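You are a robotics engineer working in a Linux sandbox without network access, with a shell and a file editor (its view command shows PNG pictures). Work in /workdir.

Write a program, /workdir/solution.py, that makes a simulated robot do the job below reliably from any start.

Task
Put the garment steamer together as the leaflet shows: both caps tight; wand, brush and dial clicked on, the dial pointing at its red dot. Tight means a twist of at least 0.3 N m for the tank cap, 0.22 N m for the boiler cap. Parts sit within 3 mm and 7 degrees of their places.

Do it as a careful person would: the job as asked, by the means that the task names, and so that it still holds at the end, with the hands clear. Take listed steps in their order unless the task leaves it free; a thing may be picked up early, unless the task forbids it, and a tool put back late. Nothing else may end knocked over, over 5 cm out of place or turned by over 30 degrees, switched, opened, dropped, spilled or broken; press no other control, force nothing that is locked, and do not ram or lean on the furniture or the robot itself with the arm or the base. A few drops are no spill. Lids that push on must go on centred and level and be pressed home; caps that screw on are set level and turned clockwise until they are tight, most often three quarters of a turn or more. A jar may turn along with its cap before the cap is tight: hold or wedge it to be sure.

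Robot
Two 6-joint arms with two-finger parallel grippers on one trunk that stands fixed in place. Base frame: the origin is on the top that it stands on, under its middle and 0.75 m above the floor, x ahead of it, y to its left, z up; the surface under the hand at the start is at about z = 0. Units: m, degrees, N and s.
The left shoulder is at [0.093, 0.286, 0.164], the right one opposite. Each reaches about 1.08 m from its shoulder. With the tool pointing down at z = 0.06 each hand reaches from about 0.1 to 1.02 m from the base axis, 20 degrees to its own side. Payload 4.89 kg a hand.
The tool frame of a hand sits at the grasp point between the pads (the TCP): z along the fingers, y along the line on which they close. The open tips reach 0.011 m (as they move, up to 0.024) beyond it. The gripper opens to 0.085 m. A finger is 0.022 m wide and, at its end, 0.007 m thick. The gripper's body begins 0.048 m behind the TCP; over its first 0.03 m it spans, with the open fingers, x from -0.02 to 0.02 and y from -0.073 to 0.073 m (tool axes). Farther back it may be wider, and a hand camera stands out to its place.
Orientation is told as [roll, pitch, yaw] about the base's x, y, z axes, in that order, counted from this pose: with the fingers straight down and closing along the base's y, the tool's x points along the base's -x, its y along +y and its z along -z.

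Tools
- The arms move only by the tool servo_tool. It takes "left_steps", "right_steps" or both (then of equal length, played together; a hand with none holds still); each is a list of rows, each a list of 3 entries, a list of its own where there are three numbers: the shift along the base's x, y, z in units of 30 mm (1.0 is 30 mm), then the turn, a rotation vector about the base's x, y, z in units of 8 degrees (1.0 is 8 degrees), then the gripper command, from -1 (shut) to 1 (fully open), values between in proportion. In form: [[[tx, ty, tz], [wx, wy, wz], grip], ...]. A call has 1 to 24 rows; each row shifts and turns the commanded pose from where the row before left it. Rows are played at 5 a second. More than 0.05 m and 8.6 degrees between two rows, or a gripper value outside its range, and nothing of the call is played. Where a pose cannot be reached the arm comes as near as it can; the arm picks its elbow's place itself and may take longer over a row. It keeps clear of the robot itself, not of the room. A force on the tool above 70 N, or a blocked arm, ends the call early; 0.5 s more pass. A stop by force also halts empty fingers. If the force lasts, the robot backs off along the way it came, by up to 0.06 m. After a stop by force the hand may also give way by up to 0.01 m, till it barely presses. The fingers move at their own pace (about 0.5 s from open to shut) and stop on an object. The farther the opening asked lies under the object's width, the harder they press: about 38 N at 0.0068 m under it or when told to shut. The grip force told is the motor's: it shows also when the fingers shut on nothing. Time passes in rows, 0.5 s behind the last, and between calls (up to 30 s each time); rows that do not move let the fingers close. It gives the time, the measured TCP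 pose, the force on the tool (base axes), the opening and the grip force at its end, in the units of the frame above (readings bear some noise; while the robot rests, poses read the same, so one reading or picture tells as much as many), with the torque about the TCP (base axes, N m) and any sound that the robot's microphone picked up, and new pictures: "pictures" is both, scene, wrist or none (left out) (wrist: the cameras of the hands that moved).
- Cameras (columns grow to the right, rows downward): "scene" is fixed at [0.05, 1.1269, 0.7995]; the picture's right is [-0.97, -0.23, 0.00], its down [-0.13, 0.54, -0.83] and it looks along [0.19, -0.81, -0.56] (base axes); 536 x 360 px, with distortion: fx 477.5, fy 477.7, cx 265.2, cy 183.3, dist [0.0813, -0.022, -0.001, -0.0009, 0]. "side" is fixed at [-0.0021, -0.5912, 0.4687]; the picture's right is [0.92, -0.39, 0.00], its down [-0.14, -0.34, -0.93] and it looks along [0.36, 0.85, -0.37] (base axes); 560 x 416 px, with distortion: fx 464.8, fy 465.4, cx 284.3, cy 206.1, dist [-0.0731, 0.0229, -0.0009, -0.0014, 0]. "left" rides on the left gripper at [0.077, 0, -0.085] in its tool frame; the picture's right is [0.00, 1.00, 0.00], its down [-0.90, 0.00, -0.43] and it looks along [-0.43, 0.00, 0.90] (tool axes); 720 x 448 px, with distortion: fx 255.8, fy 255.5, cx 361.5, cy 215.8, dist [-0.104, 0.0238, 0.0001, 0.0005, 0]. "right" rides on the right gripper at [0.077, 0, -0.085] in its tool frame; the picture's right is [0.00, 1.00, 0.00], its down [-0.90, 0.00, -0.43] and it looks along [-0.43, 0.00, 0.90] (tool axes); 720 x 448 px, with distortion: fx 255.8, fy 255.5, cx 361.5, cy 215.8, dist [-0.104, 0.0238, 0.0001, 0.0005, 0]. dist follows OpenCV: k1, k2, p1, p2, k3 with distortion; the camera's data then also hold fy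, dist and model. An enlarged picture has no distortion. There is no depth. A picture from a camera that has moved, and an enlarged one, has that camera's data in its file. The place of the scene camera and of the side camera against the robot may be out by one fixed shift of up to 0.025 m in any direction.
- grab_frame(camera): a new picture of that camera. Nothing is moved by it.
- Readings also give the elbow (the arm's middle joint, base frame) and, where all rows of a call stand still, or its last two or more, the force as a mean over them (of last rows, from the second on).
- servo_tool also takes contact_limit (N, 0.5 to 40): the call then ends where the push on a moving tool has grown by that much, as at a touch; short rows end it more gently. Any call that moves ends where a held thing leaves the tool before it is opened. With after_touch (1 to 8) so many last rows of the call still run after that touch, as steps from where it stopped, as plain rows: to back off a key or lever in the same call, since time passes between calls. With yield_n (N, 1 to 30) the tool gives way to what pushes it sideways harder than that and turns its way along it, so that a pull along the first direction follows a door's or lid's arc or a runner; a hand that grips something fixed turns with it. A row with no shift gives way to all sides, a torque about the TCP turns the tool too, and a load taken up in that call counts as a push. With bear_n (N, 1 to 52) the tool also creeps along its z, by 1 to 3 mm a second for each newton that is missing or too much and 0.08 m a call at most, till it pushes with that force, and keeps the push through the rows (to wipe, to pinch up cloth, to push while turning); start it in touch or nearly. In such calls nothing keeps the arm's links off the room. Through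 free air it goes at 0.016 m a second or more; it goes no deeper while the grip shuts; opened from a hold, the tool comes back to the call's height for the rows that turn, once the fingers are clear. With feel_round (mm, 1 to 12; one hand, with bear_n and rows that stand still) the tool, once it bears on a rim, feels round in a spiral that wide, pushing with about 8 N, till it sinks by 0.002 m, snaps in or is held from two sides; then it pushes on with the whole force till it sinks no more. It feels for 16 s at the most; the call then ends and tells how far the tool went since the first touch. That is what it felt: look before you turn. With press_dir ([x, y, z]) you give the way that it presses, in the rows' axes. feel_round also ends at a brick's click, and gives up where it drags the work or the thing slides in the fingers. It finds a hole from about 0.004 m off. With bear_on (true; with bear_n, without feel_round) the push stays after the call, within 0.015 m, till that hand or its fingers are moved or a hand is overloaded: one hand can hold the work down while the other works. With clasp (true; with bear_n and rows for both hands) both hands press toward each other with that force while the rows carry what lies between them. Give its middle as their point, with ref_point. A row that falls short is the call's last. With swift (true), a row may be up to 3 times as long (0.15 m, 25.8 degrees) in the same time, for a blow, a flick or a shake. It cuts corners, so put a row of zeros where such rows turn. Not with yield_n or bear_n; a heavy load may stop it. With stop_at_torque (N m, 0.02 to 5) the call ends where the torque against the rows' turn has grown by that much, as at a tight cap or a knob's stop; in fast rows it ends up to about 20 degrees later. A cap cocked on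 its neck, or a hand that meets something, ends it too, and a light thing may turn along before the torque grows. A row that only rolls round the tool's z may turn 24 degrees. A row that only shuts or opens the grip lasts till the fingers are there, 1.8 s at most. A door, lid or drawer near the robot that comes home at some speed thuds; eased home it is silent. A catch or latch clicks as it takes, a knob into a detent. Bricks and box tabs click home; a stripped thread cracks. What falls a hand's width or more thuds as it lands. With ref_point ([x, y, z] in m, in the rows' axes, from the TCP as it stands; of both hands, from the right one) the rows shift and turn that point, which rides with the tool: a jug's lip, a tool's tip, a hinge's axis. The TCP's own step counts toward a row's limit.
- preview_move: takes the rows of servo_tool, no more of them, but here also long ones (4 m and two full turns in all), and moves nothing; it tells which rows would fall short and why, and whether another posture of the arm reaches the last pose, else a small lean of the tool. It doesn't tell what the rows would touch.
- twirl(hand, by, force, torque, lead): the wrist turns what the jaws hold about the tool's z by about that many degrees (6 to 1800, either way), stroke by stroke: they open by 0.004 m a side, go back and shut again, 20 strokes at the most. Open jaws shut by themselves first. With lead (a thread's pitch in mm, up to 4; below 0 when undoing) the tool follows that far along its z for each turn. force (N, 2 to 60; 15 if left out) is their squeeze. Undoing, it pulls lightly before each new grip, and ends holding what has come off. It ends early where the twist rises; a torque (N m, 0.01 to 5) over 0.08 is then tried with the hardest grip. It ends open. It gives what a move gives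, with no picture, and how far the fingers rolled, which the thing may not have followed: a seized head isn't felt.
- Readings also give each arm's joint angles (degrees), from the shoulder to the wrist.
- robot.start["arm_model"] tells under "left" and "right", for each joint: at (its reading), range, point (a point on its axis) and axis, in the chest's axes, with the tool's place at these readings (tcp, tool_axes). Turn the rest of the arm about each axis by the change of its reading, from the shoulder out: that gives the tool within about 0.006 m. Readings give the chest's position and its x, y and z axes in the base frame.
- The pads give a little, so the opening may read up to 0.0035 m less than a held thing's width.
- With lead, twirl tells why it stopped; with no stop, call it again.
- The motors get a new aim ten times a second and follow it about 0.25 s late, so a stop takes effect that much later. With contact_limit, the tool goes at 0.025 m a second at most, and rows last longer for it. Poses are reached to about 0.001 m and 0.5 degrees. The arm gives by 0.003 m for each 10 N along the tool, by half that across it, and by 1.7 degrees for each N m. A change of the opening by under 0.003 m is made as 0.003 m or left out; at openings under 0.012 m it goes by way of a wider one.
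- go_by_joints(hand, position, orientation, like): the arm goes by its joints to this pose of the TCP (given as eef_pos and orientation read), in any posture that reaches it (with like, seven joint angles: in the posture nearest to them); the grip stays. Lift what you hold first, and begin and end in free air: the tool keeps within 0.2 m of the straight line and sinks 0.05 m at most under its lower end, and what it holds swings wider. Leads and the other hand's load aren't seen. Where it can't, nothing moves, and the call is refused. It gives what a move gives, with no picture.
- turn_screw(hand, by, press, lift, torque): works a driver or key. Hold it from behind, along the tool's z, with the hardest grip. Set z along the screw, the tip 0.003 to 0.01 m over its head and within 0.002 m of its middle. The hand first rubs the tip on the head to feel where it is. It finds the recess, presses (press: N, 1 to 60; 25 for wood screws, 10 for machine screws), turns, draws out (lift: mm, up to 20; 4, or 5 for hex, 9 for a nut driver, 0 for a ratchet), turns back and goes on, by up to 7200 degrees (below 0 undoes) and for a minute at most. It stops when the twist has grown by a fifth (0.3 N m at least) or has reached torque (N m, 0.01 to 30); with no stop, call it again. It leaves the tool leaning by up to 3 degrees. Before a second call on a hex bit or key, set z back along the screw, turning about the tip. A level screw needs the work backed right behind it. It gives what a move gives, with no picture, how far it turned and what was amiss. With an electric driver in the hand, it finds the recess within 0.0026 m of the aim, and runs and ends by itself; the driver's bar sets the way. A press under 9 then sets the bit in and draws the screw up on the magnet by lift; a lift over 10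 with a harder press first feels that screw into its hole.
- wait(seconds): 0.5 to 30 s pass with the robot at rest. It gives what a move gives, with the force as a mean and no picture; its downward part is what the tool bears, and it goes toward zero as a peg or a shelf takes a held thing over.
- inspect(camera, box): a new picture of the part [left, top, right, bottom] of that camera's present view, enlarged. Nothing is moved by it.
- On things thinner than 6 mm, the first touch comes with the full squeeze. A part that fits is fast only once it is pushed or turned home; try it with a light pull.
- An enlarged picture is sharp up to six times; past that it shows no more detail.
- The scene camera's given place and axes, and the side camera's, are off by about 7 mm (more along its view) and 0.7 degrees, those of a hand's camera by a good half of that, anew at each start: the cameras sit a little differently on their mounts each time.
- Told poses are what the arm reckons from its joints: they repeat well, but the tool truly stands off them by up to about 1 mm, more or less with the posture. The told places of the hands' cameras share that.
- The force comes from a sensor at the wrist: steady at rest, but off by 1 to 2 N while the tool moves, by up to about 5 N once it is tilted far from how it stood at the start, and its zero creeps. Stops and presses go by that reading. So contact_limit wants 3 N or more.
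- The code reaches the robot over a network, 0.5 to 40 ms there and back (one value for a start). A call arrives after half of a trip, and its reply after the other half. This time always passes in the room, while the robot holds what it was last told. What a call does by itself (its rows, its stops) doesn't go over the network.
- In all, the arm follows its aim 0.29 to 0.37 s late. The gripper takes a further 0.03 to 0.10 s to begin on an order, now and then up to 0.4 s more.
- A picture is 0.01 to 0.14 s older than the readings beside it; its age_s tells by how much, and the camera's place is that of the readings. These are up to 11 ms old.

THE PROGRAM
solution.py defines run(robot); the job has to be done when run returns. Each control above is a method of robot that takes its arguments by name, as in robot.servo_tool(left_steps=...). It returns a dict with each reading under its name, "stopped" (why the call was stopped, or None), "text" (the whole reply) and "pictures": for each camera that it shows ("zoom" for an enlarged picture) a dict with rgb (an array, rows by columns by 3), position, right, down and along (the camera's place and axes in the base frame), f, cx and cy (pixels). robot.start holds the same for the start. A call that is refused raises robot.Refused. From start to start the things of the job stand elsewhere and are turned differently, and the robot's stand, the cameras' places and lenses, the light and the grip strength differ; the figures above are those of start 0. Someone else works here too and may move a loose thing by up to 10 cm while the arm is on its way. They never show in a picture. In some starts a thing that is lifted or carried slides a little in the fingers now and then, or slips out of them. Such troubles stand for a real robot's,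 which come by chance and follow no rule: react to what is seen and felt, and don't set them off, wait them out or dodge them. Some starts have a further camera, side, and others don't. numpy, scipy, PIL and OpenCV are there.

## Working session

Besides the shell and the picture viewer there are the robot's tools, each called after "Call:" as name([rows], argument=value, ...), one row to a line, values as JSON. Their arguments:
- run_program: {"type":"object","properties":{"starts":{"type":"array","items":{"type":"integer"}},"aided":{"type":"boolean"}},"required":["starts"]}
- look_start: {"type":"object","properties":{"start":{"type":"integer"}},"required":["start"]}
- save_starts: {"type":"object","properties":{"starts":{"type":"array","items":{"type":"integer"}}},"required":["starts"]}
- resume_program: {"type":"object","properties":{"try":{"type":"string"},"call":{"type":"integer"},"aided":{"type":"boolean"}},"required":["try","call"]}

Start 0 reads:
t: 0.0
left_eef_pos: [0.5066, 0.3916, 0.2888]
left_orientation: [0.0, -0.1, -0.2]
left_ft_force: [0.0, 0.0, 0.0]
left_wrist_torque: [0.0, 0.0, 0.0]
left_finger_gap: 0.0851
left_gripper_force: 0.0
left_joint angles: [-13.8, -8.4, 0.0, 106.3, 98.0, 90.0, -14.0]
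left_elbow: [0.002, 0.398, 0.585]
right_eef_pos: [0.4745, -0.012, 0.2749]
right_orientation: [0.0, 0.0, 0.0]
right_ft_force: [0.0, 0.0, 0.0]
right_wrist_torque: [0.0, 0.0, 0.0]
right_finger_gap: 0.0851
right_gripper_force: 0.0
right_joint angles: [31.2, 10.8, 0.0, 88.7, 99.5, 90.0, 31.3]
right_elbow: [0.124, -0.373, 0.5819]
chest position: [0.0001, 0.0, 0.1639]
chest axes: [[1.0, -0.0002, 0.0], [0.0002, 1.0, 0.0], [0.0, 0.0, 1.0]]
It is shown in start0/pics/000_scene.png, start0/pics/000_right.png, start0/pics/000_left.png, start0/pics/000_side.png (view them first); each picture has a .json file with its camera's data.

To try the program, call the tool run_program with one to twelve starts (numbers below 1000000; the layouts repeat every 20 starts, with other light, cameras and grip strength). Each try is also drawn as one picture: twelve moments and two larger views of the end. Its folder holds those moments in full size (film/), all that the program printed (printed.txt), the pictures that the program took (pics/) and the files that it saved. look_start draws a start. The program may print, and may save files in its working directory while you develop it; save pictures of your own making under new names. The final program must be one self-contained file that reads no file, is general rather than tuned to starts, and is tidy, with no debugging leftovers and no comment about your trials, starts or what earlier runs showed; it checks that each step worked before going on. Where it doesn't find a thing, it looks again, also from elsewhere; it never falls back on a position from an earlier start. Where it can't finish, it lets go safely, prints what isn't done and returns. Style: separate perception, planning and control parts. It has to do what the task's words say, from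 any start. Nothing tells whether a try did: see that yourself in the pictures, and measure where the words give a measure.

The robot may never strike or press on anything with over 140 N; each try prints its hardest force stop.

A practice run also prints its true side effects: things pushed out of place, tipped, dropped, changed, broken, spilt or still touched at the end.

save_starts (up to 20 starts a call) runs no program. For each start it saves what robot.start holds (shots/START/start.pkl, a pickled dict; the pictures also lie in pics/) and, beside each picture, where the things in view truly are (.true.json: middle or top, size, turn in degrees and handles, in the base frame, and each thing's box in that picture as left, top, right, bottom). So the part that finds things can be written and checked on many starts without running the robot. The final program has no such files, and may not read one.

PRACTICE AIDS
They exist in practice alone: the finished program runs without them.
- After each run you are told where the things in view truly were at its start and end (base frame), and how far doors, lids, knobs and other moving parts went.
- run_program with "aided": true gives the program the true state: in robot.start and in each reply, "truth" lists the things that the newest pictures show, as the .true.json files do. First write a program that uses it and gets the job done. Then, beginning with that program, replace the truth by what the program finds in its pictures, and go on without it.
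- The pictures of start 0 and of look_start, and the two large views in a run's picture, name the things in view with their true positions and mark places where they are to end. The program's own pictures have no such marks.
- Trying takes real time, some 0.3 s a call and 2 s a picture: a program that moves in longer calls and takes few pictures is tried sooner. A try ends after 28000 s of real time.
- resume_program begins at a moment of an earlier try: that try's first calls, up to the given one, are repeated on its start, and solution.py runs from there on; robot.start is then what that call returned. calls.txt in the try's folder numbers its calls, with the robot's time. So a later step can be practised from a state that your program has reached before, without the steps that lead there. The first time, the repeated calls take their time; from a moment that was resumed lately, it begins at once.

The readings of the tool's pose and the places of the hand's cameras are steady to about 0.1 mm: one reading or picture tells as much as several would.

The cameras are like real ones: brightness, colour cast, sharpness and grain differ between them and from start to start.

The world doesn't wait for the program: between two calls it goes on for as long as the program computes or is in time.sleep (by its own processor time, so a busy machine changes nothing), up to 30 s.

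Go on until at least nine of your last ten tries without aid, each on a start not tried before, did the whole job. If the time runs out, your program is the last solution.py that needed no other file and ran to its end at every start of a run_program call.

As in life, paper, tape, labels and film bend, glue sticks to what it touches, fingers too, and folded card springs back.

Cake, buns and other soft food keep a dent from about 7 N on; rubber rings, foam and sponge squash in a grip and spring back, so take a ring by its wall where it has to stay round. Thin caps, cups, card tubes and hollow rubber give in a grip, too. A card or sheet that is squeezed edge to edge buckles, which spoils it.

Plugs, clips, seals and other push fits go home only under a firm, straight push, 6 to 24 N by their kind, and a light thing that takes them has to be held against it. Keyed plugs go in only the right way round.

```bash
cd /workdir; ls -laR . | head -100; cat start0/pics/*.json; nproc; free -g; python3 -V
```

```text
.:
total 16
drwxr-xr-x  4 agent agent 4096 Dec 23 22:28 .
drwxr-xr-x 22 root  root  4096 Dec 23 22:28 ..
drwxr-xr-x  2 agent agent 4096 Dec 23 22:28 pics
drwxr-xr-x  3 agent agent 4096 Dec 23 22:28 start0

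./pics:
total 8
drwxr-xr-x 2 agent agent 4096 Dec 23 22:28 .
drwxr-xr-x 4 agent agent 4096 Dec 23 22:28 ..

./start0:
total 12
drwxr-xr-x 3 agent agent 4096 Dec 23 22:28 .
drwxr-xr-x 4 agent agent 4096 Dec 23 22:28 ..
drwxr-xr-x 2 agent agent 4096 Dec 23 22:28 pics

./start0/pics:
total 1692
drwxr-xr-x 2 agent agent   4096 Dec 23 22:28 .
drwxr-xr-x 3 agent agent   4096 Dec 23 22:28 ..
-rw-r--r-- 1 agent agent    271 Jan  1  1970 000_left.json
-rw-r--r-- 1 agent agent 462064 Jan  1  1970 000_left.png
-rw-r--r-- 1 agent agent    274 Jan  1  1970 000_right.json
-rw-r--r-- 1 agent agent 508683 Jan  1  1970 000_right.png
-rw-r--r-- 1 agent agent    275 Jan  1  1970 000_scene.json
-rw-r--r-- 1 agent agent 328591 Jan  1  1970 000_scene.png
-rw-r--r-- 1 agent agent    278 Jan  1  1970 000_side.json
-rw-r--r-- 1 agent agent 401207 Jan  1  1970 000_side.png
{"position": [0.4297, 0.3917, 0.3723], "right": [0.0031, 1.0, -0.001], "down": [0.9014, -0.0024, 0.433], "along": [0.433, -0.0022, -0.9014], "f": 255.8, "cx": 361.5, "cy": 215.8, "fy": 255.5, "dist": [-0.104, 0.0238, 0.0001, 0.0005, 0], "model": "radial", "age_s": 0.129}{"position": [0.3973, -0.0117, 0.3597], "right": [0.0004, 1.0, -0.0018], "down": [0.9025, 0.0004, 0.4308], "along": [0.4308, -0.0018, -0.9025], "f": 255.8, "cx": 361.5, "cy": 215.8, "fy": 255.5, "dist": [-0.104, 0.0238, 0.0001, 0.0005, 0], "model": "radial", "age_s": 0.113}{"position": [0.05, 1.1269, 0.7995], "right": [-0.9735, -0.2286, 0.0], "down": [-0.1275, 0.5428, -0.8301], "along": [0.1898, -0.8081, -0.5576], "f": 477.5, "cx": 265.2, "cy": 183.3, "fy": 477.7, "dist": [0.0813, -0.022, -0.001, -0.0009, 0], "model": "radial", "age_s": 0.113}{"position": [-0.0021, -0.5912, 0.4687], "right": [0.9209, -0.3899, 0.0], "down": [-0.1448, -0.3419, -0.9285], "along": [0.362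, 0.855, -0.3713], "f": 464.8, "cx": 284.3, "cy": 206.1, "fy": 465.4, "dist": [-0.0731, 0.0229, -0.0009, -0.0014, 0], "model": "radial", "age_s": 0.116}2
               total        used        free      shared  buff/cache   available
Mem:               3           0           3           0           0           3
Swap:              0           0           0
Python 3.13.15
```

View /workdir/start0/pics/000_scene.png

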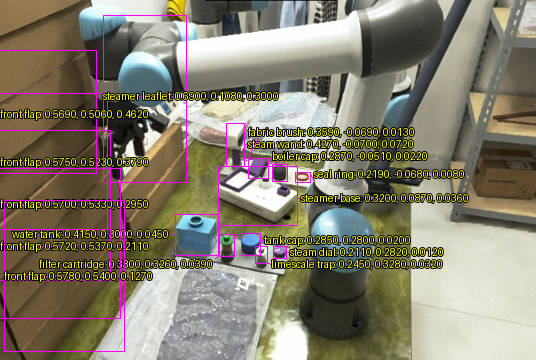

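View /workdir/start0/pics/000_right.png

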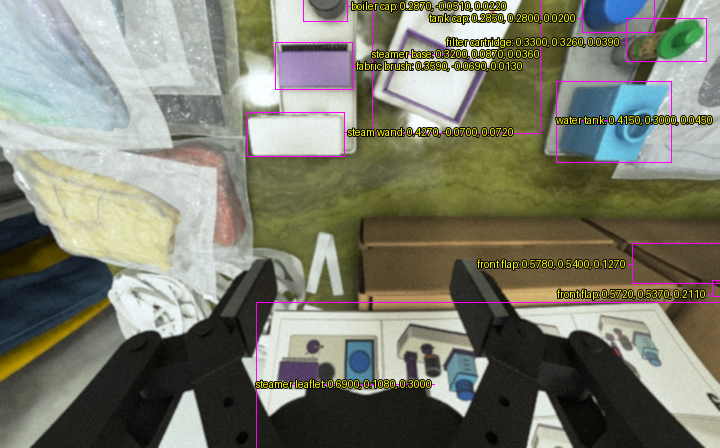

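View /workdir/start0/pics/000_left.png

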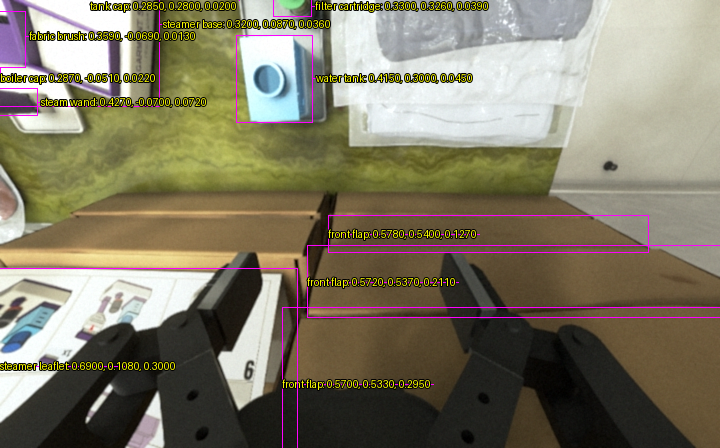

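View /workdir/start0/pics/000_side.png

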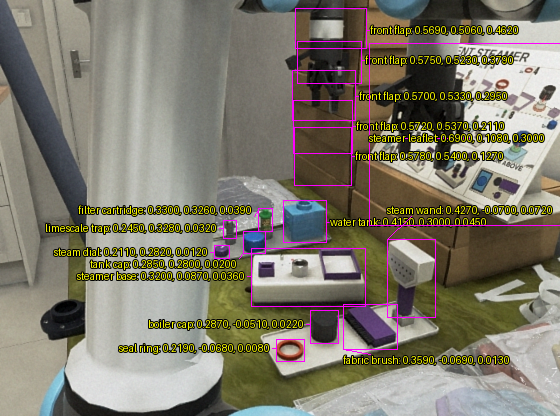

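Call:
save_starts(starts=[0,1,2,3,4,5,6,7,8,9,10,11,12,13,14,15,16,17,18,19])

```text
shots/0: start.pkl, pics/000_scene.true.json, pics/000_right.true.json, pics/000_left.true.json, pics/000_side.true.json
shots/1: start.pkl, pics/000_scene.true.json, pics/000_right.true.json, pics/000_left.true.json, pics/000_side.true.json
shots/2: start.pkl, pics/000_scene.true.json, pics/000_right.true.json, pics/000_left.true.json, pics/000_side.true.json
shots/3: start.pkl, pics/000_scene.true.json, pics/000_right.true.json, pics/000_left.true.json, pics/000_side.true.json
shots/4: start.pkl, pics/000_scene.true.json, pics/000_right.true.json, pics/000_left.true.json, pics/000_side.true.json
shots/5: start.pkl, pics/000_scene.true.json, pics/000_right.true.json, pics/000_left.true.json, pics/000_side.true.json
shots/6: start.pkl, pics/000_scene.true.json, pics/000_right.true.json, pics/000_left.true.json, pics/000_side.true.json
shots/7: start.pkl, pics/000_scene.true.json, pics/000_right.true.json, pics/000_left.true.json, pics/000_side.true.json
shots/8: start.pkl, pics/000_scene.true.json, pics/000_right.true.json, pics/000_left.true.json, pics/000_side.true.json
shots/9: start.pkl, pics/000_scene.true.json, pics/000_right.true.json, pics/000_left.true.json, pics/000_side.true.json
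shots/10: start.pkl, pics/000_scene.true.json, pics/000_right.true.json, pics/000_left.true.json, pics/000_side.true.json
shots/11: start.pkl, pics/000_scene.true.json, pics/000_right.true.json, pics/000_left.true.json, pics/000_side.true.json
shots/12: start.pkl, pics/000_scene.true.json, pics/000_right.true.json, pics/000_left.true.json, pics/000_side.true.json
shots/13: start.pkl, pics/000_scene.true.json, pics/000_right.true.json, pics/000_left.true.json, pics/000_side.true.json
shots/14: start.pkl, pics/000_scene.true.json, pics/000_right.true.json, pics/000_left.true.json, pics/000_side.true.json
shots/15: start.pkl, pics/000_scene.true.json, pics/000_right.true.json, pics/000_left.true.json, pics/000_side.true.json
shots/16: start.pkl, pics/000_scene.true.json, pics/000_right.true.json, pics/000_left.true.json, pics/000_side.true.json
shots/17: start.pkl, pics/000_scene.true.json, pics/000_right.true.json, pics/000_left.true.json, pics/000_side.true.json
shots/18: start.pkl, pics/000_scene.true.json, pics/000_right.true.json, pics/000_left.true.json, pics/000_side.true.json
shots/19: start.pkl, pics/000_scene.true.json, pics/000_right.true.json, pics/000_left.true.json, pics/000_side.true.json
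```

```bash
cd /workdir; ls shots/0 shots/0/pics; cat shots/0/pics/000_side.true.json; echo; python3 -c "
import pickle
d=pickle.load(open('shots/0/start.pkl','rb'))
for k,v in d.items():
    if k!='pictures': print(k,':',v)
for k,v in d['pictures'].items():
    print(k,{a:(b if a!='rgb' else b.shape) for a,b in v.items()})
"; pip list 2>/dev/null
```

```text
shots/0:
pics
start.pkl

shots/0/pics:
000_left.json
000_left.png
000_left.true.json
000_right.json
000_right.png
000_right.true.json
000_scene.json
000_scene.png
000_scene.true.json
000_side.json
000_side.png
000_side.true.json
{"time_s": 0.0, "things": [{"name": "steamer base", "centre": [0.32, 0.087, 0.036], "size": [0.2, 0.11, 0.072], "yaw": 159.0, "tilt": 0, "foot_top_z": [0.0, 0.072], "box": [251, 248, 365, 306]}, {"name": "limescale trap", "centre": [0.245, 0.328, 0.032], "size": [0.027, 0.027, 0.055], "yaw": -90.0, "tilt": 0, "foot_top_z": [0.004, 0.059], "box": [223, 220, 236, 238]}, {"name": "seal ring", "centre": [0.219, -0.068, 0.008], "size": [0.042, 0.042, 0.008], "yaw": -91.0, "tilt": 0, "foot_top_z": [0.004, 0.012], "box": [276, 339, 304, 361]}, {"name": "water tank", "centre": [0.415, 0.3, 0.045], "size": [0.056, 0.084, 0.082], "yaw": -90.0, "tilt": 0, "foot_top_z": [0.004, 0.086], "box": [283, 200, 326, 242]}, {"name": "filter cartridge", "centre": [0.33, 0.326, 0.039], "size": [0.033, 0.033, 0.07], "yaw": -90.0, "tilt": 0, "foot_top_z": [0.004, 0.074], "box": [258, 208, 272, 231]}, {"name": "boiler cap", "centre": [0.287, -0.051, 0.022], "size": [0.042, 0.042, 0.035], "yaw": 80.0, "tilt": 0, "foot_top_z": [0.004, 0.039], "box": [310, 310, 338, 343]}, {"name": "steam dial", "centre": [0.211, 0.282, 0.012], "size": [0.03, 0.03, 0.016], "yaw": -140.0, "tilt": 0, "foot_top_z": [0.004, 0.02], "box":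 [214, 245, 229, 258]}, {"name": "tank cap", "centre": [0.285, 0.28, 0.02], "size": [0.046, 0.046, 0.031], "yaw": -90.0, "tilt": 0, "foot_top_z": [0.004, 0.035], "box": [243, 231, 265, 253]}, {"name": "steam wand", "centre": [0.427, -0.07, 0.072], "size": [0.08, 0.032, 0.135], "yaw": -91.0, "tilt": 0, "foot_top_z": [0.004, 0.139], "box": [387, 239, 435, 317]}, {"name": "fabric brush", "centre": [0.359, -0.069, 0.013], "size": [0.087, 0.048, 0.018], "yaw": -91.0, "tilt": 0, "foot_top_z": [0.004, 0.022], "box": [343, 304, 397, 349]}, {"name": "front flap", "centre": [0.57, 0.533, 0.295], "handles": [[0.565, 0.533, 0.257]], "moves": "turns", "axis": [0.0, 1.0, 0.0], "pivot": [0.566, 0.533, 0.333], "now": 0.0, "shut_open": [0.0, 90.0], "box": [292, 70, 355, 120]}, {"name": "front flap", "centre": [0.575, 0.523, 0.379], "handles": [[0.571, 0.523, 0.341]], "moves": "turns", "axis": [0.01, 1.0, 0.0], "pivot": [0.572, 0.523, 0.417], "now": 0.0, "shut_open": [0.0, 90.0], "box": [297, 41, 361, 83]}, {"name": "front flap", "centre": [0.572, 0.537, 0.211], "handles": [[0.567, 0.537, 0.173]], "moves": "turns", "axis": [0.02, 1.0, 0.0], "pivot": [0.568, 0.537, 0.249], "now": 0.0, "shut_open": [0.0, 90.0], "box": [293, 100, 352, 153]}, {"name": "front flap", "centre": [0.569, 0.506, 0.462], "handles": [[0.564, 0.506, 0.425]], "moves": "turns", "axis": [-0.02, 1.0, 0.0], "pivot": [0.565, 0.506, 0.501], "now": 0.0, "shut_open": [0.0, 90.0], "box": [295, 8, 366, 48]}, {"name": "front flap", "centre": [0.578, 0.54, 0.127], "handles": [[0.573, 0.54, 0.089]], "moves": "turns", "axis": [0.02, 1.0, 0.0], "pivot": [0.574, 0.54, 0.165], "now": 0.0, "shut_open": [0.0, 90.0], "box": [294, 127, 351, 185]}, {"name": "steamer leaflet", "centre": [0.69, 0.108, 0.3], "size": [0.42, 0.193, 0.265], "yaw":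 -90.0, "tilt": 0, "foot_top_z": [0.167, 0.433], "box": [369, 43, 573, 225]}]}
stopped : None
text : t: 0.0
left_eef_pos: [0.5066, 0.3916, 0.2888]
left_orientation: [0.0, -0.1, -0.2]
left_ft_force: [0.0, 0.0, 0.0]
left_wrist_torque: [0.0, 0.0, 0.0]
left_finger_gap: 0.0851
left_gripper_force: 0.0
left_joint angles: [-13.8, -8.4, 0.0, 106.3, 98.0, 90.0, -14.0]
left_elbow: [0.002, 0.398, 0.585]
right_eef_pos: [0.4745, -0.012, 0.2749]
right_orientation: [0.0, 0.0, 0.0]
right_ft_force: [0.0, 0.0, 0.0]
right_wrist_torque: [0.0, 0.0, 0.0]
right_finger_gap: 0.0851
right_gripper_force: 0.0
right_joint angles: [31.2, 10.8, 0.0, 88.7, 99.5, 90.0, 31.3]
right_elbow: [0.124, -0.373, 0.5819]
chest position: [0.0001, 0.0, 0.1639]
chest axes: [[1.0, -0.0002, 0.0], [0.0002, 1.0, 0.0], [0.0, 0.0, 1.0]]
t : 0.0
left_eef_pos : [0.5066, 0.3916, 0.2888]
left_orientation : [0.0, -0.1, -0.2]
left_ft_force : [0.0, 0.0, 0.0]
left_wrist_torque : [0.0, 0.0, 0.0]
left_finger_gap : 0.0851
left_gripper_force : 0.0
left_joint angles : [-13.8, -8.4, 0.0, 106.3, 98.0, 90.0, -14.0]
left_elbow : [0.002, 0.398, 0.585]
right_eef_pos : [0.4745, -0.012, 0.2749]
right_orientation : [0.0, 0.0, 0.0]
right_ft_force : [0.0, 0.0, 0.0]
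right_wrist_torque : [0.0, 0.0, 0.0]
right_finger_gap : 0.0851
right_gripper_force : 0.0
right_joint angles : [31.2, 10.8, 0.0, 88.7, 99.5, 90.0, 31.3]
right_elbow : [0.124, -0.373, 0.5819]
chest position : [0.0001, 0.0, 0.1639]
chest axes : [[1.0, -0.0002, 0.0], [0.0002, 1.0, 0.0], [0.0, 0.0, 1.0]]
arm_model : {'left': {'at': [-13.8, -8.37, 0.0, 106.27, 98.04, 90.0, -13.96], 'range': [[-170.0, 170.0], [-95.0, 112.0], [0.0, 0.0], [2.0, 164.0], [-66.0, 273.0], [-170.0, 170.0], [-175.0, 175.0]], 'point': [[0.06, 0.42, 0.0], [0.0929, 0.286, 0.0], [0.0929, 0.286, 0.0], [0.0016, 0.3984, 0.4205], [0.3786, 0.4911, 0.3666], [0.4089, 0.3677, 0.3666], [0.5063, 0.3917, 0.2669]], 'axis': [[0.0, 0.0, -1.0], [-0.2386, 0.9711, 0.0], [0.0, 0.0, 0.0], [-0.2386, 0.9711, 0.0], [0.2386, -0.9711, 0.0], [0.9711, 0.2386, 0.0025], [-0.0024, -0.0006, 1.0]], 'slides': [False, False, False, False, False, False, False], 'tcp': [0.5066, 0.3918, 0.1248], 'tool_axes': [[-1.0, 0.0027, -0.0024], [0.0027, 1.0, 0.0006], [0.0024, 0.0006, -1.0]]}, 'right': {'at': [31.24, 10.8, 0.0, 88.67, 99.45, 89.99, 31.26], 'range': [[-170.0, 170.0], [-95.0, 112.0], [0.0, 0.0], [2.0, 164.0], [-66.0, 273.0], [-170.0, 170.0], [-175.0, 175.0]], 'point': [[0.06, -0.42, 0.0], [-0.0116, -0.302, 0.0], [-0.0116, -0.302, 0.0], [0.1244, -0.3727, 0.4175], [0.455, -0.1722, 0.3531], [0.3892, -0.0636, 0.3531], [0.4746, -0.0117, 0.253]], 'axis': [[0.0, 0.0, 1.0], [-0.5186, 0.855, 0.0], [0.0, 0.0, 0.0], [-0.5186, 0.855, 0.0], [0.5186, -0.855, 0.0], [-0.855, -0.5186, 0.0002], [-0.0002, 0.0, -1.0]], 'slides': [False, False, False, False, False, False, False], 'tcp': [0.4746, -0.0118, 0.111], 'tool_axes': [[-1.0, 0.0003, 0.0002], [0.0003, 1.0, 0.0], [-0.0002, 0.0, -1.0]]}}
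scene {'position': array([0.05  , 1.1269, 0.7995]), 'right': array([-0.9735, -0.2286,  0.    ]), 'down': array([-0.1275,  0.5428, -0.8301]), 'along': array([ 0.1898, -0.8081, -0.5576]), 'f': 477.5, 'cx': 265.2, 'cy': 183.3, 'fy': 477.7, 'dist': array([ 0.0813, -0.022 , -0.001 , -0.0009,  0.    ]), 'model': 'radial', 'age_s': 0.113, 'rgb': (360, 536, 3)}
right {'position': array([ 0.3973, -0.0117,  0.3597]), 'right': array([ 4.0e-04,  1.0e+00, -1.8e-03]), 'down': array([9.025e-01, 4.000e-04, 4.308e-01]), 'along': array([ 0.4308, -0.0018, -0.9025]), 'f': 255.8, 'cx': 361.5, 'cy': 215.8, 'fy': 255.5, 'dist': array([-1.04e-01,  2.38e-02,  1.00e-04,  5.00e-04,  0.00e+00]), 'model': 'radial', 'age_s': 0.113, 'rgb': (448, 720, 3)}
left {'position': array([0.4297, 0.3917, 0.3723]), 'right': array([ 0.0031,  1.    , -0.001 ]), 'down': array([ 0.9014, -0.0024,  0.433 ]), 'along': array([ 0.433 , -0.0022, -0.9014]), 'f': 255.8, 'cx': 361.5, 'cy': 215.8, 'fy': 255.5, 'dist': array([-1.04e-01,  2.38e-02,  1.00e-04,  5.00e-04,  0.00e+00]), 'model': 'radial', 'age_s': 0.129, 'rgb': (448, 720, 3)}
side {'position': array([-0.0021, -0.5912,  0.4687]), 'right': array([ 0.9209, -0.3899,  0.    ]), 'down': array([-0.1448, -0.3419, -0.9285]), 'along': array([ 0.362 ,  0.855 , -0.3713]), 'f': 464.8, 'cx': 284.3, 'cy': 206.1, 'fy': 465.4, 'dist': array([-0.0731,  0.0229, -0.0009, -0.0014,  0.    ]), 'model': 'radial', 'age_s': 0.116, 'rgb': (416, 560, 3)}
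```

```bash
cd /workdir; mkdir -p work; cat > work/mont.py <<'E'
import sys,cv2,numpy as np
def mont(files,cols,out,w=None,labels=None):
    ims=[cv2.imread(f) if isinstance(f,str) else f for f in files]
    if w is None: w=ims[0].shape[1]
    ims=[cv2.resize(i,(w,int(i.shape[0]*w/i.shape[1])),interpolation=cv2.INTER_AREA if i.shape[1]>w else cv2.INTER_CUBIC) for i in ims]
    h=max(i.shape[0] for i in ims)
    rows=(len(ims)+cols-1)//cols
    M=np.zeros((rows*h,cols*w,3),np.uint8)
    for k,i in enumerate(ims):
        i=i.copy()
        t=labels[k] if labels else (files[k][-28:] if isinstance(files[k],str) else str(k))
        cv2.putText(i,t,(3,14),0,0.45,(0,0,0),3);cv2.putText(i,t,(3,14),0,0.45,(0,255,255),1)
        M[k//cols*h:k//cols*h+i.shape[0],k%cols*w:k%cols*w+w]=i
    cv2.imwrite(out,M)
if __name__=='__main__':
    mont(sys.argv[4:],int(sys.argv[2]),sys.argv[1],int(sys.argv[3]))
E
python3 work/mont.py work/m.png 4 480 $(for i in $(seq 0 11); do echo shots/$i/pics/000_side.png; done)
python3 - <<'E'
import json,glob,pickle
for s in range(20):
    T={}
    for f in glob.glob(f'shots/{s}/pics/*.true.json'):
        for t in json.load(open(f))['things']:
            if t['name']!='front flap': T[t['name']]=t
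    d=pickle.load(open(f'shots/{s}/start.pkl','rb'))
    print('---',s,d['left_eef_pos'],d['right_eef_pos'],d['chest position'],list(d['pictures']))
    for k in sorted(T): print('  ',k[:14].ljust(14),T[k].get('centre'),T[k].get('size'),T[k].get('yaw'),T[k].get('tilt') or '') if s<6 else None
E
```

```text
--- 0 [0.5066, 0.3916, 0.2888] [0.4745, -0.012, 0.2749] [0.0001, 0.0, 0.1639] ['scene', 'right', 'left', 'side']
   boiler cap     [0.287, -0.051, 0.022] [0.042, 0.042, 0.035] 80.0 
   fabric brush   [0.359, -0.069, 0.013] [0.087, 0.048, 0.018] -91.0 
   filter cartrid [0.33, 0.326, 0.039] [0.033, 0.033, 0.07] -90.0 
   limescale trap [0.245, 0.328, 0.032] [0.027, 0.027, 0.055] -90.0 
   seal ring      [0.219, -0.068, 0.008] [0.042, 0.042, 0.008] -91.0 
   steam dial     [0.211, 0.282, 0.012] [0.03, 0.03, 0.016] -140.0 
   steam wand     [0.427, -0.07, 0.072] [0.08, 0.032, 0.135] -91.0 
   steamer base   [0.32, 0.087, 0.036] [0.2, 0.11, 0.072] 159.0 
   steamer leafle [0.69, 0.108, 0.3] [0.42, 0.193, 0.265] -90.0 
   tank cap       [0.285, 0.28, 0.02] [0.046, 0.046, 0.031] -90.0 
   water tank     [0.415, 0.3, 0.045] [0.056, 0.084, 0.082] -90.0 
--- 1 [0.3976, 0.3964, 0.3447] [0.554, -0.0886, 0.2697] [-0.0001, 0.0002, 0.1641] ['scene', 'right', 'left', 'side']
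   boiler cap     [0.293, -0.086, 0.022] [0.042, 0.042, 0.035] -92.0 
   dust flap      [0.73, -0.003, 0.132] None None 
   fabric brush   [0.361, -0.088, 0.013] [0.087, 0.048, 0.018] -92.0 
   filter cartrid [0.33, 0.326, 0.039] [0.033, 0.033, 0.07] -90.0 
   limescale trap [0.245, 0.328, 0.032] [0.027, 0.027, 0.055] -90.0 
   seal ring      [0.221, -0.084, 0.008] [0.042, 0.042, 0.008] -92.0 
   steam dial     [0.211, 0.282, 0.012] [0.03, 0.03, 0.016] -140.0 
   steam wand     [0.429, -0.09, 0.072] [0.08, 0.032, 0.135] -92.0 
   steamer base   [0.322, 0.104, 0.036] [0.2, 0.11, 0.072] 71.0 
   steamer leafle [0.69, 0.108, 0.3] [0.42, 0.193, 0.265] -90.0 
   tank cap       [0.285, 0.28, 0.02] [0.046, 0.046, 0.031] -90.0 
   water tank     [0.415, 0.3, 0.045] [0.056, 0.084, 0.082] -90.0 
--- 2 [0.5017, 0.4129, 0.2845] [0.5583, -0.0522, 0.3069] [-0.0, -0.0001, 0.1638] ['scene', 'right', 'left', 'side']
   boiler cap     [0.289, -0.1, 0.022] [0.042, 0.042, 0.035] -90.0 
   fabric brush   [0.357, -0.1, 0.013] [0.087, 0.048, 0.018] -90.0 
   filter cartrid [0.33, 0.326, 0.039] [0.033, 0.033, 0.07] -90.0 
   limescale trap [0.245, 0.328, 0.032] [0.027, 0.027, 0.055] -90.0 
   seal ring      [0.217, -0.1, 0.008] [0.042, 0.042, 0.008] -90.0 
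   steam dial     [0.211, 0.282, 0.012] [0.03, 0.03, 0.016] -140.0 
   steam wand     [0.425, -0.1, 0.072] [0.08, 0.032, 0.135] -90.0 
   steamer base   [0.294, 0.108, 0.036] [0.2, 0.11, 0.072] -108.0 
   steamer leafle [0.69, 0.108, 0.3] [0.42, 0.193, 0.265] -90.0 
   tank cap       [0.285, 0.28, 0.02] [0.046, 0.046, 0.031] -90.0 
   water tank     [0.415, 0.3, 0.045] [0.056, 0.084, 0.082] -90.0 
--- 3 [0.4571, 0.4584, 0.309] [0.5582, -0.0622, 0.3451] [0.0002, 0.0001, 0.1641] ['scene', 'right', 'left', 'side']
   boiler cap     [0.291, -0.052, 0.022] [0.042, 0.042, 0.035] -17.0 
   fabric brush   [0.364, -0.083, 0.013] [0.087, 0.048, 0.018] -94.0 
   filter cartrid [0.33, 0.326, 0.039] [0.033, 0.033, 0.07] -90.0 
   limescale trap [0.245, 0.328, 0.032] [0.027, 0.027, 0.055] -90.0 
   seal ring      [0.224, -0.094, 0.008] [0.042, 0.042, 0.008] -176.0 
   steam dial     [0.211, 0.282, 0.012] [0.03, 0.03, 0.016] -140.0 
   steam wand     [0.433, -0.088, 0.072] [0.08, 0.032, 0.135] -94.0 
   steamer base   [0.204, 0.108, 0.036] [0.2, 0.11, 0.072] 23.0 
   steamer leafle [0.69, 0.108, 0.3] [0.42, 0.193, 0.265] -90.0 
   tank cap       [0.285, 0.28, 0.02] [0.046, 0.046, 0.031] -90.0 
   water tank     [0.415, 0.3, 0.045] [0.056, 0.084, 0.082] -90.0 
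--- 4 [0.4938, 0.3933, 0.279] [0.4731, -0.0328, 0.2922] [-0.0001, -0.0001, 0.1641] ['scene', 'right', 'left', 'side']
   boiler cap     [0.297, -0.083, 0.022] [0.042, 0.042, 0.035] -89.0 
   fabric brush   [0.364, -0.082, 0.013] [0.087, 0.048, 0.018] -89.0 
   filter cartrid [0.33, 0.326, 0.039] [0.033, 0.033, 0.07] -90.0 
   limescale trap [0.245, 0.328, 0.032] [0.027, 0.027, 0.055] -90.0 
   seal ring      [0.225, -0.084, 0.008] [0.042, 0.042, 0.008] -89.0 
   steam dial     [0.211, 0.282, 0.012] [0.03, 0.03, 0.016] -140.0 
   steam wand     [0.433, -0.081, 0.072] [0.08, 0.032, 0.135] -89.0 
   steamer base   [0.304, 0.106, 0.036] [0.2, 0.11, 0.072] -64.0 
   steamer leafle [0.69, 0.108, 0.3] [0.42, 0.193, 0.265] -90.0 
   tank cap       [0.285, 0.28, 0.02] [0.046, 0.046, 0.031] -90.0 
   water tank     [0.415, 0.3, 0.045] [0.056, 0.084, 0.082] -90.0 
--- 5 [0.4281, 0.3622, 0.3319] [0.4741, -0.0183, 0.3489] [0.0, -0.0001, 0.1641] ['scene', 'right', 'left', 'side']
   boiler cap     [0.298, -0.075, 0.022] [0.042, 0.042, 0.035] -93.0 
   fabric brush   [0.366, -0.094, 0.013] [0.087, 0.048, 0.018] -93.0 
   filter cartrid [0.33, 0.326, 0.039] [0.033, 0.033, 0.07] -90.0 
   limescale trap [0.245, 0.328, 0.032] [0.027, 0.027, 0.055] -90.0 
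   seal ring      [0.227, -0.088, 0.008] [0.042, 0.042, 0.008] -93.0 
   steam dial     [0.211, 0.282, 0.012] [0.03, 0.03, 0.016] -140.0 
   steam wand     [0.434, -0.097, 0.072] [0.08, 0.032, 0.135] -93.0 
   steamer base   [0.242, 0.126, 0.036] [0.2, 0.11, 0.072] -179.0 
   steamer leafle [0.698, 0.104, 0.3] [0.42, 0.193, 0.265] -90.0 
   tank cap       [0.285, 0.28, 0.02] [0.046, 0.046, 0.031] -90.0 
   water tank     [0.415, 0.3, 0.045] [0.056, 0.084, 0.082] -90.0 
--- 6 [0.4015, 0.3921, 0.3631] [0.4745, -0.0055, 0.2752] [-0.0002, -0.0, 0.1639] ['scene', 'right', 'left', 'side']
--- 7 [0.4774, 0.2941, 0.305] [0.5422, -0.1446, 0.3194] [-0.0, 0.0, 0.1638] ['scene', 'right', 'left', 'side']
--- 8 [0.5042, 0.3701, 0.2782] [0.5603, -0.0239, 0.3446] [0.0001, -0.0, 0.1641] ['scene', 'right', 'left', 'side']
--- 9 [0.4377, 0.4144, 0.3309] [0.4747, 0.0141, 0.2777] [-0.0001, -0.0, 0.164] ['scene', 'right', 'left', 'side']
--- 10 [0.4572, 0.4013, 0.3059] [0.4733, -0.0337, 0.2953] [-0.0001, 0.0, 0.1641] ['scene', 'right', 'left', 'side']
--- 11 [0.5128, 0.2258, 0.2919] [0.5128, -0.2273, 0.3492] [0.0, -0.0001, 0.1641] ['scene', 'right', 'left', 'side']
--- 12 [0.482, 0.4852, 0.3263] [0.5541, -0.087, 0.3021] [-0.0, -0.0, 0.1638] ['scene', 'right', 'left', 'side']
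--- 13 [0.4923, 0.4199, 0.2688] [0.4743, 0.0157, 0.2873] [0.0001, -0.0001, 0.1639] ['scene', 'right', 'left', 'side']
--- 14 [0.427, 0.3639, 0.3471] [0.4733, -0.0369, 0.3023] [-0.0, -0.0, 0.1639] ['scene', 'right', 'left', 'side']
--- 15 [0.425, 0.3664, 0.3007] [0.5581, -0.0544, 0.2994] [0.0, 0.0001, 0.1638] ['scene', 'right', 'left', 'side']
--- 16 [0.4253, 0.4921, 0.2663] [0.5574, -0.0643, 0.3141] [-0.0002, -0.0, 0.1641] ['scene', 'right', 'left', 'side']
--- 17 [0.5088, 0.3284, 0.2908] [0.4678, -0.0822, 0.3554] [0.0001, 0.0001, 0.1641] ['scene', 'right', 'left', 'side']
--- 18 [0.4438, 0.4209, 0.2932] [0.5583, -0.0556, 0.3445] [-0.0001, 0.0001, 0.1641] ['scene', 'right', 'left', 'side']
--- 19 [0.4678, 0.3901, 0.3463] [0.561, -0.0146, 0.3368] [0.0001, -0.0001, 0.164] ['scene', 'right', 'left', 'side']
```

View /workdir/work/m.png

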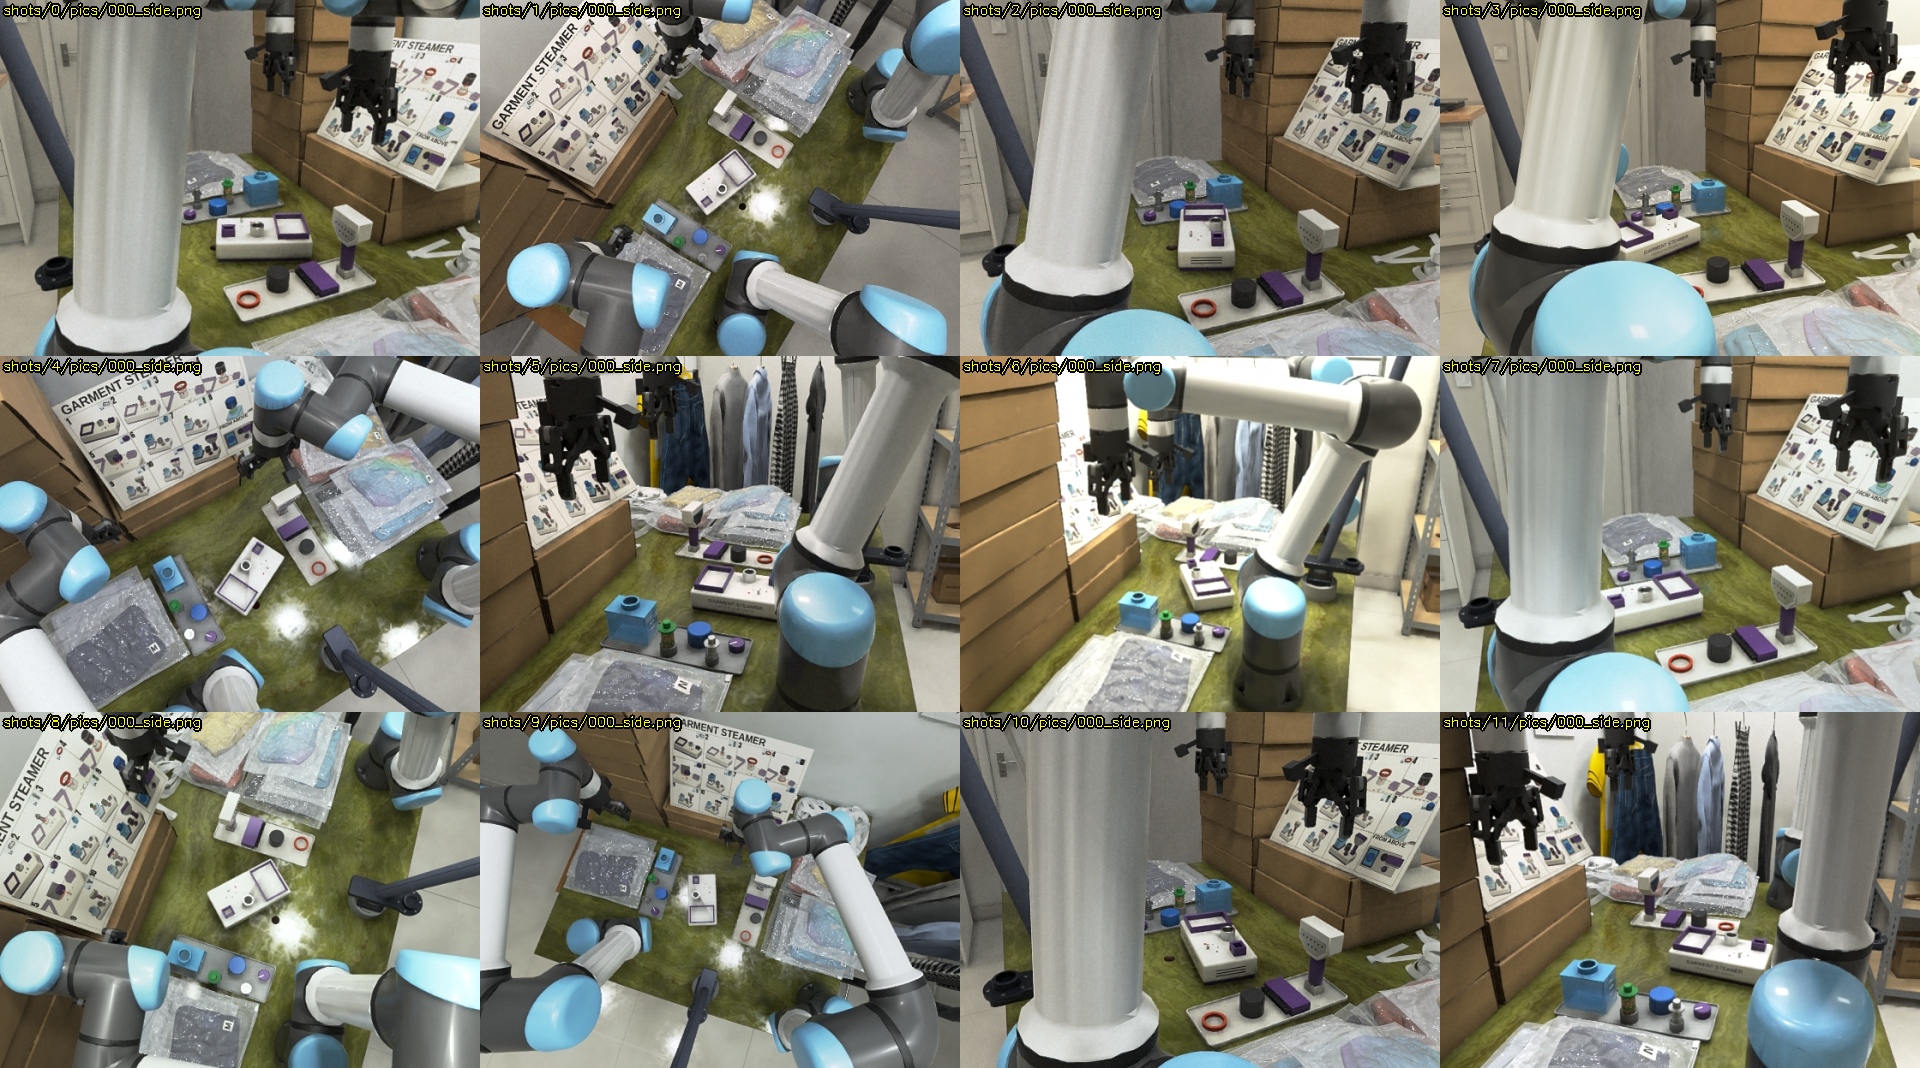

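```bash
cd /workdir; python3 - <<'E'
import json,glob,pickle
names=['steamer base','boiler cap','seal ring','fabric brush','steam wand','water tank','filter cartridge','limescale trap','tank cap','steam dial']
for s in range(20):
    T={}
    for f in glob.glob(f'shots/{s}/pics/*.true.json'):
        for t in json.load(open(f))['things']:
            if t['name']!='front flap': T[t['name']]=t
    print(s,' | '.join('%d,%d,%d'%(T[k]['centre'][0]*1000,T[k]['centre'][1]*1000,T[k]['yaw']) if k in T else '-' for k in names), [k for k in T if k not in names and k!='steamer leaflet'], T['steamer leaflet']['centre'])
E
cat > work/lib0.py <<'E'
import numpy as np, cv2, pickle, math
from scipy.spatial.transform import Rotation as Rot
R0=np.diag([-1.,1.,-1.])
def rpy2R(o): return Rot.from_euler('xyz',o,degrees=True).as_matrix()@R0
def R2rpy(R): return Rot.from_matrix(R@R0.T).as_euler('xyz',degrees=True)
class Arm:
    def __init__(s,robot,side):
        s.r=robot;s.side=side;s.last=robot.start
        s.p=np.array(robot.start[side+'_eef_pos']);s.R=rpy2R(robot.start[side+'_orientation']);s.g=1.0
    def sync(s):
        s.p=np.array(s.last[s.side+'_eef_pos']);s.R=rpy2R(s.last[s.side+'_orientation'])
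    def go(s,p=None,o=None,g=None,step=0.04,astep=8,**kw):
        p=s.p if p is None else np.array(p,float)
        R=s.R if o is None else (rpy2R(o) if np.ndim(o)==1 else o)
        g=s.g if g is None else g
        rv=Rot.from_matrix(R@s.R.T).as_rotvec(degrees=True);d=p-s.p
        n=max(1,math.ceil(np.linalg.norm(d)/step),math.ceil(np.linalg.norm(rv)/astep))
        rows=[[list(d/n/0.03),list(rv/n/8),g]]*n
        for i in range(0,n,24):
            s.last=s.r.servo_tool(**{s.side+'_steps':rows[i:i+24]},**kw)
            if s.last['stopped']: print('STOP',s.last['stopped']); s.sync(); s.g=g; return s.last
        s.p,s.R,s.g=p,R,g
        return s.last
def save(name,pic):
    cv2.imwrite(name+'.png',pic['rgb'][:,:,::-1]); pickle.dump(pic,open(name+'.pkl','wb'))
E
cat work/lib0.py - > solution.py <<'E'
def run(robot):
    A=Arm(robot,'right'); L=Arm(robot,'left')
    L.go([0.40,0.50,0.35])
    r=A.go([0.42,0.0,0.36],[0,-40,0]);r=A.go([0.47,0.108,0.33],[0,-85,0],pictures='wrist')
    print(r['text'])
    save('leaf0',r['pictures']['right'])
    for i,b in enumerate([[160,20,560,270],[160,20,360,145],[360,20,560,145],[160,145,360,270],[360,145,560,270]]):
        r=robot.inspect(camera='right',box=b); print(r['text'], r['pictures']['zoom']['rgb'].shape)
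        save('leafz%d'%i,r['pictures']['zoom'])
E
```

```text
0 320,87,159 | 287,-51,80 | 219,-68,-91 | 359,-69,-91 | 427,-70,-91 | 415,300,-90 | 330,326,-90 | 245,328,-90 | 285,280,-90 | 211,282,-140 [] [0.69, 0.108, 0.3]
1 322,104,71 | 293,-86,-92 | 221,-84,-92 | 361,-88,-92 | 429,-90,-92 | 415,300,-90 | 330,326,-90 | 245,328,-90 | 285,280,-90 | 211,282,-140 ['dust flap'] [0.69, 0.108, 0.3]
2 294,108,-108 | 289,-100,-90 | 217,-100,-90 | 357,-100,-90 | 425,-100,-90 | 415,300,-90 | 330,326,-90 | 245,328,-90 | 285,280,-90 | 211,282,-140 [] [0.69, 0.108, 0.3]
3 204,108,23 | 291,-52,-17 | 224,-94,-176 | 364,-83,-94 | 433,-88,-94 | 415,300,-90 | 330,326,-90 | 245,328,-90 | 285,280,-90 | 211,282,-140 [] [0.69, 0.108, 0.3]
4 304,106,-64 | 297,-83,-89 | 225,-84,-89 | 364,-82,-89 | 433,-81,-89 | 415,300,-90 | 330,326,-90 | 245,328,-90 | 285,280,-90 | 211,282,-140 [] [0.69, 0.108, 0.3]
5 242,126,-179 | 298,-75,-93 | 227,-88,-93 | 366,-94,-93 | 434,-97,-93 | 415,300,-90 | 330,326,-90 | 245,328,-90 | 285,280,-90 | 211,282,-140 [] [0.698, 0.104, 0.3]
6 306,100,-57 | 289,-100,-90 | 217,-100,-90 | 357,-100,-90 | 425,-100,-90 | 415,300,-90 | 330,326,-90 | 245,328,-90 | 285,280,-90 | 211,282,-140 [] [0.69, 0.108, 0.3]
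7 223,58,-177 | 295,-127,-91 | 223,-127,-91 | 363,-128,-91 | 431,-129,-91 | 415,250,-90 | 330,276,-90 | 245,278,-90 | 285,230,-90 | 211,232,-140 [] [0.69, 0.058, 0.3]
8 316,89,47 | 293,-90,-90 | 220,-104,-68 | 360,-91,-90 | 429,-92,-90 | 415,300,-90 | 330,326,-90 | 245,328,-90 | 285,280,-90 | 211,282,-140 [] [0.69, 0.108, 0.3]
9 309,113,19 | 301,-109,5 | 224,-91,-91 | 364,-94,-91 | 432,-95,-91 | 415,300,-90 | 330,326,-90 | 245,328,-90 | 285,280,-90 | 211,282,-140 [] [0.69, 0.108, 0.3]
10 317,93,-100 | 289,-100,-90 | 217,-100,-90 | 357,-100,-90 | 425,-100,-90 | 415,300,-90 | 330,326,-90 | 245,328,-90 | 285,280,-90 | 211,282,-140 [] [0.69, 0.108, 0.3]Traceback (most recent call last):
  File "<stdin>", line 8, in <module>
KeyError: 'steamer leaflet'
```

Call:
run_program(starts=[0])

```text
start 0: the program ran to its end; ended at 5 s after 8 calls; force stops 0; side effects: none; picture: runs/002_start0/film.png
truly, at the start (base frame, m): steamer base middle [0.32, 0.087, 0.036], turned 159.0 degrees; limescale trap middle [0.245, 0.328, 0.032], turned -90.0 degrees; seal ring middle [0.219, -0.068, 0.008], turned -91.0 degrees; water tank middle [0.415, 0.3, 0.045], turned -90.0 degrees; filter cartridge middle [0.33, 0.326, 0.039], turned -90.0 degrees; boiler cap middle [0.287, -0.051, 0.022], turned 80.0 degrees; steam dial middle [0.211, 0.282, 0.012], turned -140.0 degrees; tank cap middle [0.285, 0.28, 0.02], turned -90.0 degrees; steam wand middle [0.427, -0.07, 0.072], turned -91.0 degrees; fabric brush middle [0.359, -0.069, 0.013], turned -91.0 degrees; front flap middle [0.57, 0.533, 0.295], turned to 0.0 degrees (shut 0.0, open 90.0); front flap middle [0.575, 0.523, 0.379], turned to 0.0 degrees (shut 0.0, open 90.0); front flap middle [0.572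, 0.537, 0.211], turned to 0.0 degrees (shut 0.0, open 90.0); front flap middle [0.569, 0.506, 0.462], turned to 0.0 degrees (shut 0.0, open 90.0); front flap middle [0.578, 0.54, 0.127], turned to 0.0 degrees (shut 0.0, open 90.0); steamer leaflet middle [0.69, 0.108, 0.3], turned -90.0 degrees
truly, at the end (base frame, m): steamer base middle [0.32, 0.087, 0.036], turned 159.0 degrees; limescale trap middle [0.245, 0.328, 0.032], turned -90.0 degrees; seal ring middle [0.219, -0.068, 0.008], turned -91.0 degrees; water tank middle [0.415, 0.3, 0.045], turned -90.0 degrees; filter cartridge middle [0.33, 0.326, 0.039], turned -90.0 degrees; boiler cap middle [0.287, -0.051, 0.022], turned 80.0 degrees; steam dial middle [0.211, 0.282, 0.012], turned -140.0 degrees; tank cap middle [0.285, 0.28, 0.02], turned -90.0 degrees; steam wand middle [0.427, -0.07, 0.072], turned -91.0 degrees; fabric brush middle [0.359, -0.069, 0.013], turned -91.0 degrees; front flap middle [0.575, 0.523, 0.379], turned to 0.0 degrees (shut 0.0, open 90.0); front flap middle [0.57, 0.533, 0.295], turned to 0.0 degrees (shut 0.0, open 90.0); front flap middle [0.569, 0.506, 0.462], turned to 0.0 degrees (shut 0.0, open 90.0); front flap middle [0.572, 0.537, 0.211], turned to 0.0 degrees (shut 0.0, open 90.0); steamer leaflet middle [0.69, 0.108, 0.3], turned -90.0 degrees; front flap middle [0.579, 0.165, 0.127], turned to 0.0 degrees (shut 0.0, open 90.0)
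truly, parts that move: front flap turns from 0 (shut) to 90 (open) degrees: 0 at the start, 0 to 0 on the way, 0 at the end; front flap turns from 0 (shut) to 90 (open) degrees: 0 at the start, 0 to 0 on the way, 0 at the end; front flap turns from 0 (shut) to 90 (open) degrees: 0 at the start, 0 to 0 on the way, 0 at the end; front flap turns from 0 (shut) to 90 (open) degrees: 0 at the start, 0 to 0 on the way, 0 at the end; front flap turns from 0 (shut) to 90 (open) degrees: 0 at the start, 0 to 0 on the way, 0 at the end; front flap turns from 0 (shut) to 90 (open) degrees: 0 at the start, 0 to 0 on the way, 0 at the end; front flap turns from 0 (shut) to 90 (open) degrees: 0 at the start, 0 to 0 on the way, 0 at the end
t: 5.0
left_eef_pos: [0.3998, 0.4998, 0.3494]
left_orientation: [0.1, -0.1, -0.2]
left_ft_force: [0.2, -0.1, -0.3]
left_wrist_torque: [0.01, 0.02, 0.0]
left_finger_gap: 0.0851
left_gripper_force: 0.1
left_joint angles: [-35.8, -23.4, 0.0, 107.9, 84.7, 90.0, -36.0]
left_elbow: [-0.073, 0.316, 0.5542]
right_eef_pos: [0.4696, 0.108, 0.3304]
right_orientation: [0.7, -84.6, -0.8]
right_ft_force: [0.6, -1.5, 0.2]
right_wrist_torque: [-0.02, 0.03, 0.26]
right_finger_gap: 0.0851
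right_gripper_force: 0.0
right_joint angles: [58.3, 33.1, 0.0, 99.5, 212.3, 148.1, 8.8]
right_elbow: [0.1759, -0.2191, 0.5201]
right joints allow a turn about the tool's z of: [160.0, -180.0]
chest position: [0.0001, 0.0, 0.1639]
chest axes: [[1.0, 0.0, 0.0], [0.0, 1.0, 0.0], [0.0, 0.0, 1.0]]
1.62 times; it has an f, cx and cy of its own (450, 720, 3)
3.06 times; it has an f, cx and cy of its own (450, 720, 3)
3.07 times; it has an f, cx and cy of its own (450, 720, 3)
3.35 times; it has an f, cx and cy of its own (450, 720, 3)
3.37 times; it has an f, cx and cy of its own (450, 720, 3)
```

```bash
cd /workdir; ls runs/002_start0 runs/002_start0/*/; cd runs/002_start0; python3 ../../work/mont.py ../../work/m.png 2 900 leaf0.png leafz0.png leafz1.png leafz2.png leafz3.png leafz4.png
```

```text
runs/002_start0:
calls.txt
film
film.png
leaf0.pkl
leaf0.png
leafz0.pkl
leafz0.png
leafz1.pkl
leafz1.png
leafz2.pkl
leafz2.png
leafz3.pkl
leafz3.png
leafz4.pkl
leafz4.png
pics
printed.txt
solution.py

runs/002_start0/film/:
00_0s.png
01_0s.png
02_0s.png
03_5s.png
04_5s.png
05_5s.png
06_5s.png
07_5s.png
08_5s.png
09_5s.png
10_5s.png
11_5s.png

runs/002_start0/pics/:
000_left.json
000_left.png
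000_right.json
000_right.png
000_scene.json
000_scene.png
000_side.json
000_side.png
003_right.json
003_right.png
005_zoom.json
005_zoom.png
006_zoom.json
006_zoom.png
007_zoom.json
007_zoom.png
008_zoom.json
008_zoom.png
009_zoom.json
009_zoom.png
```

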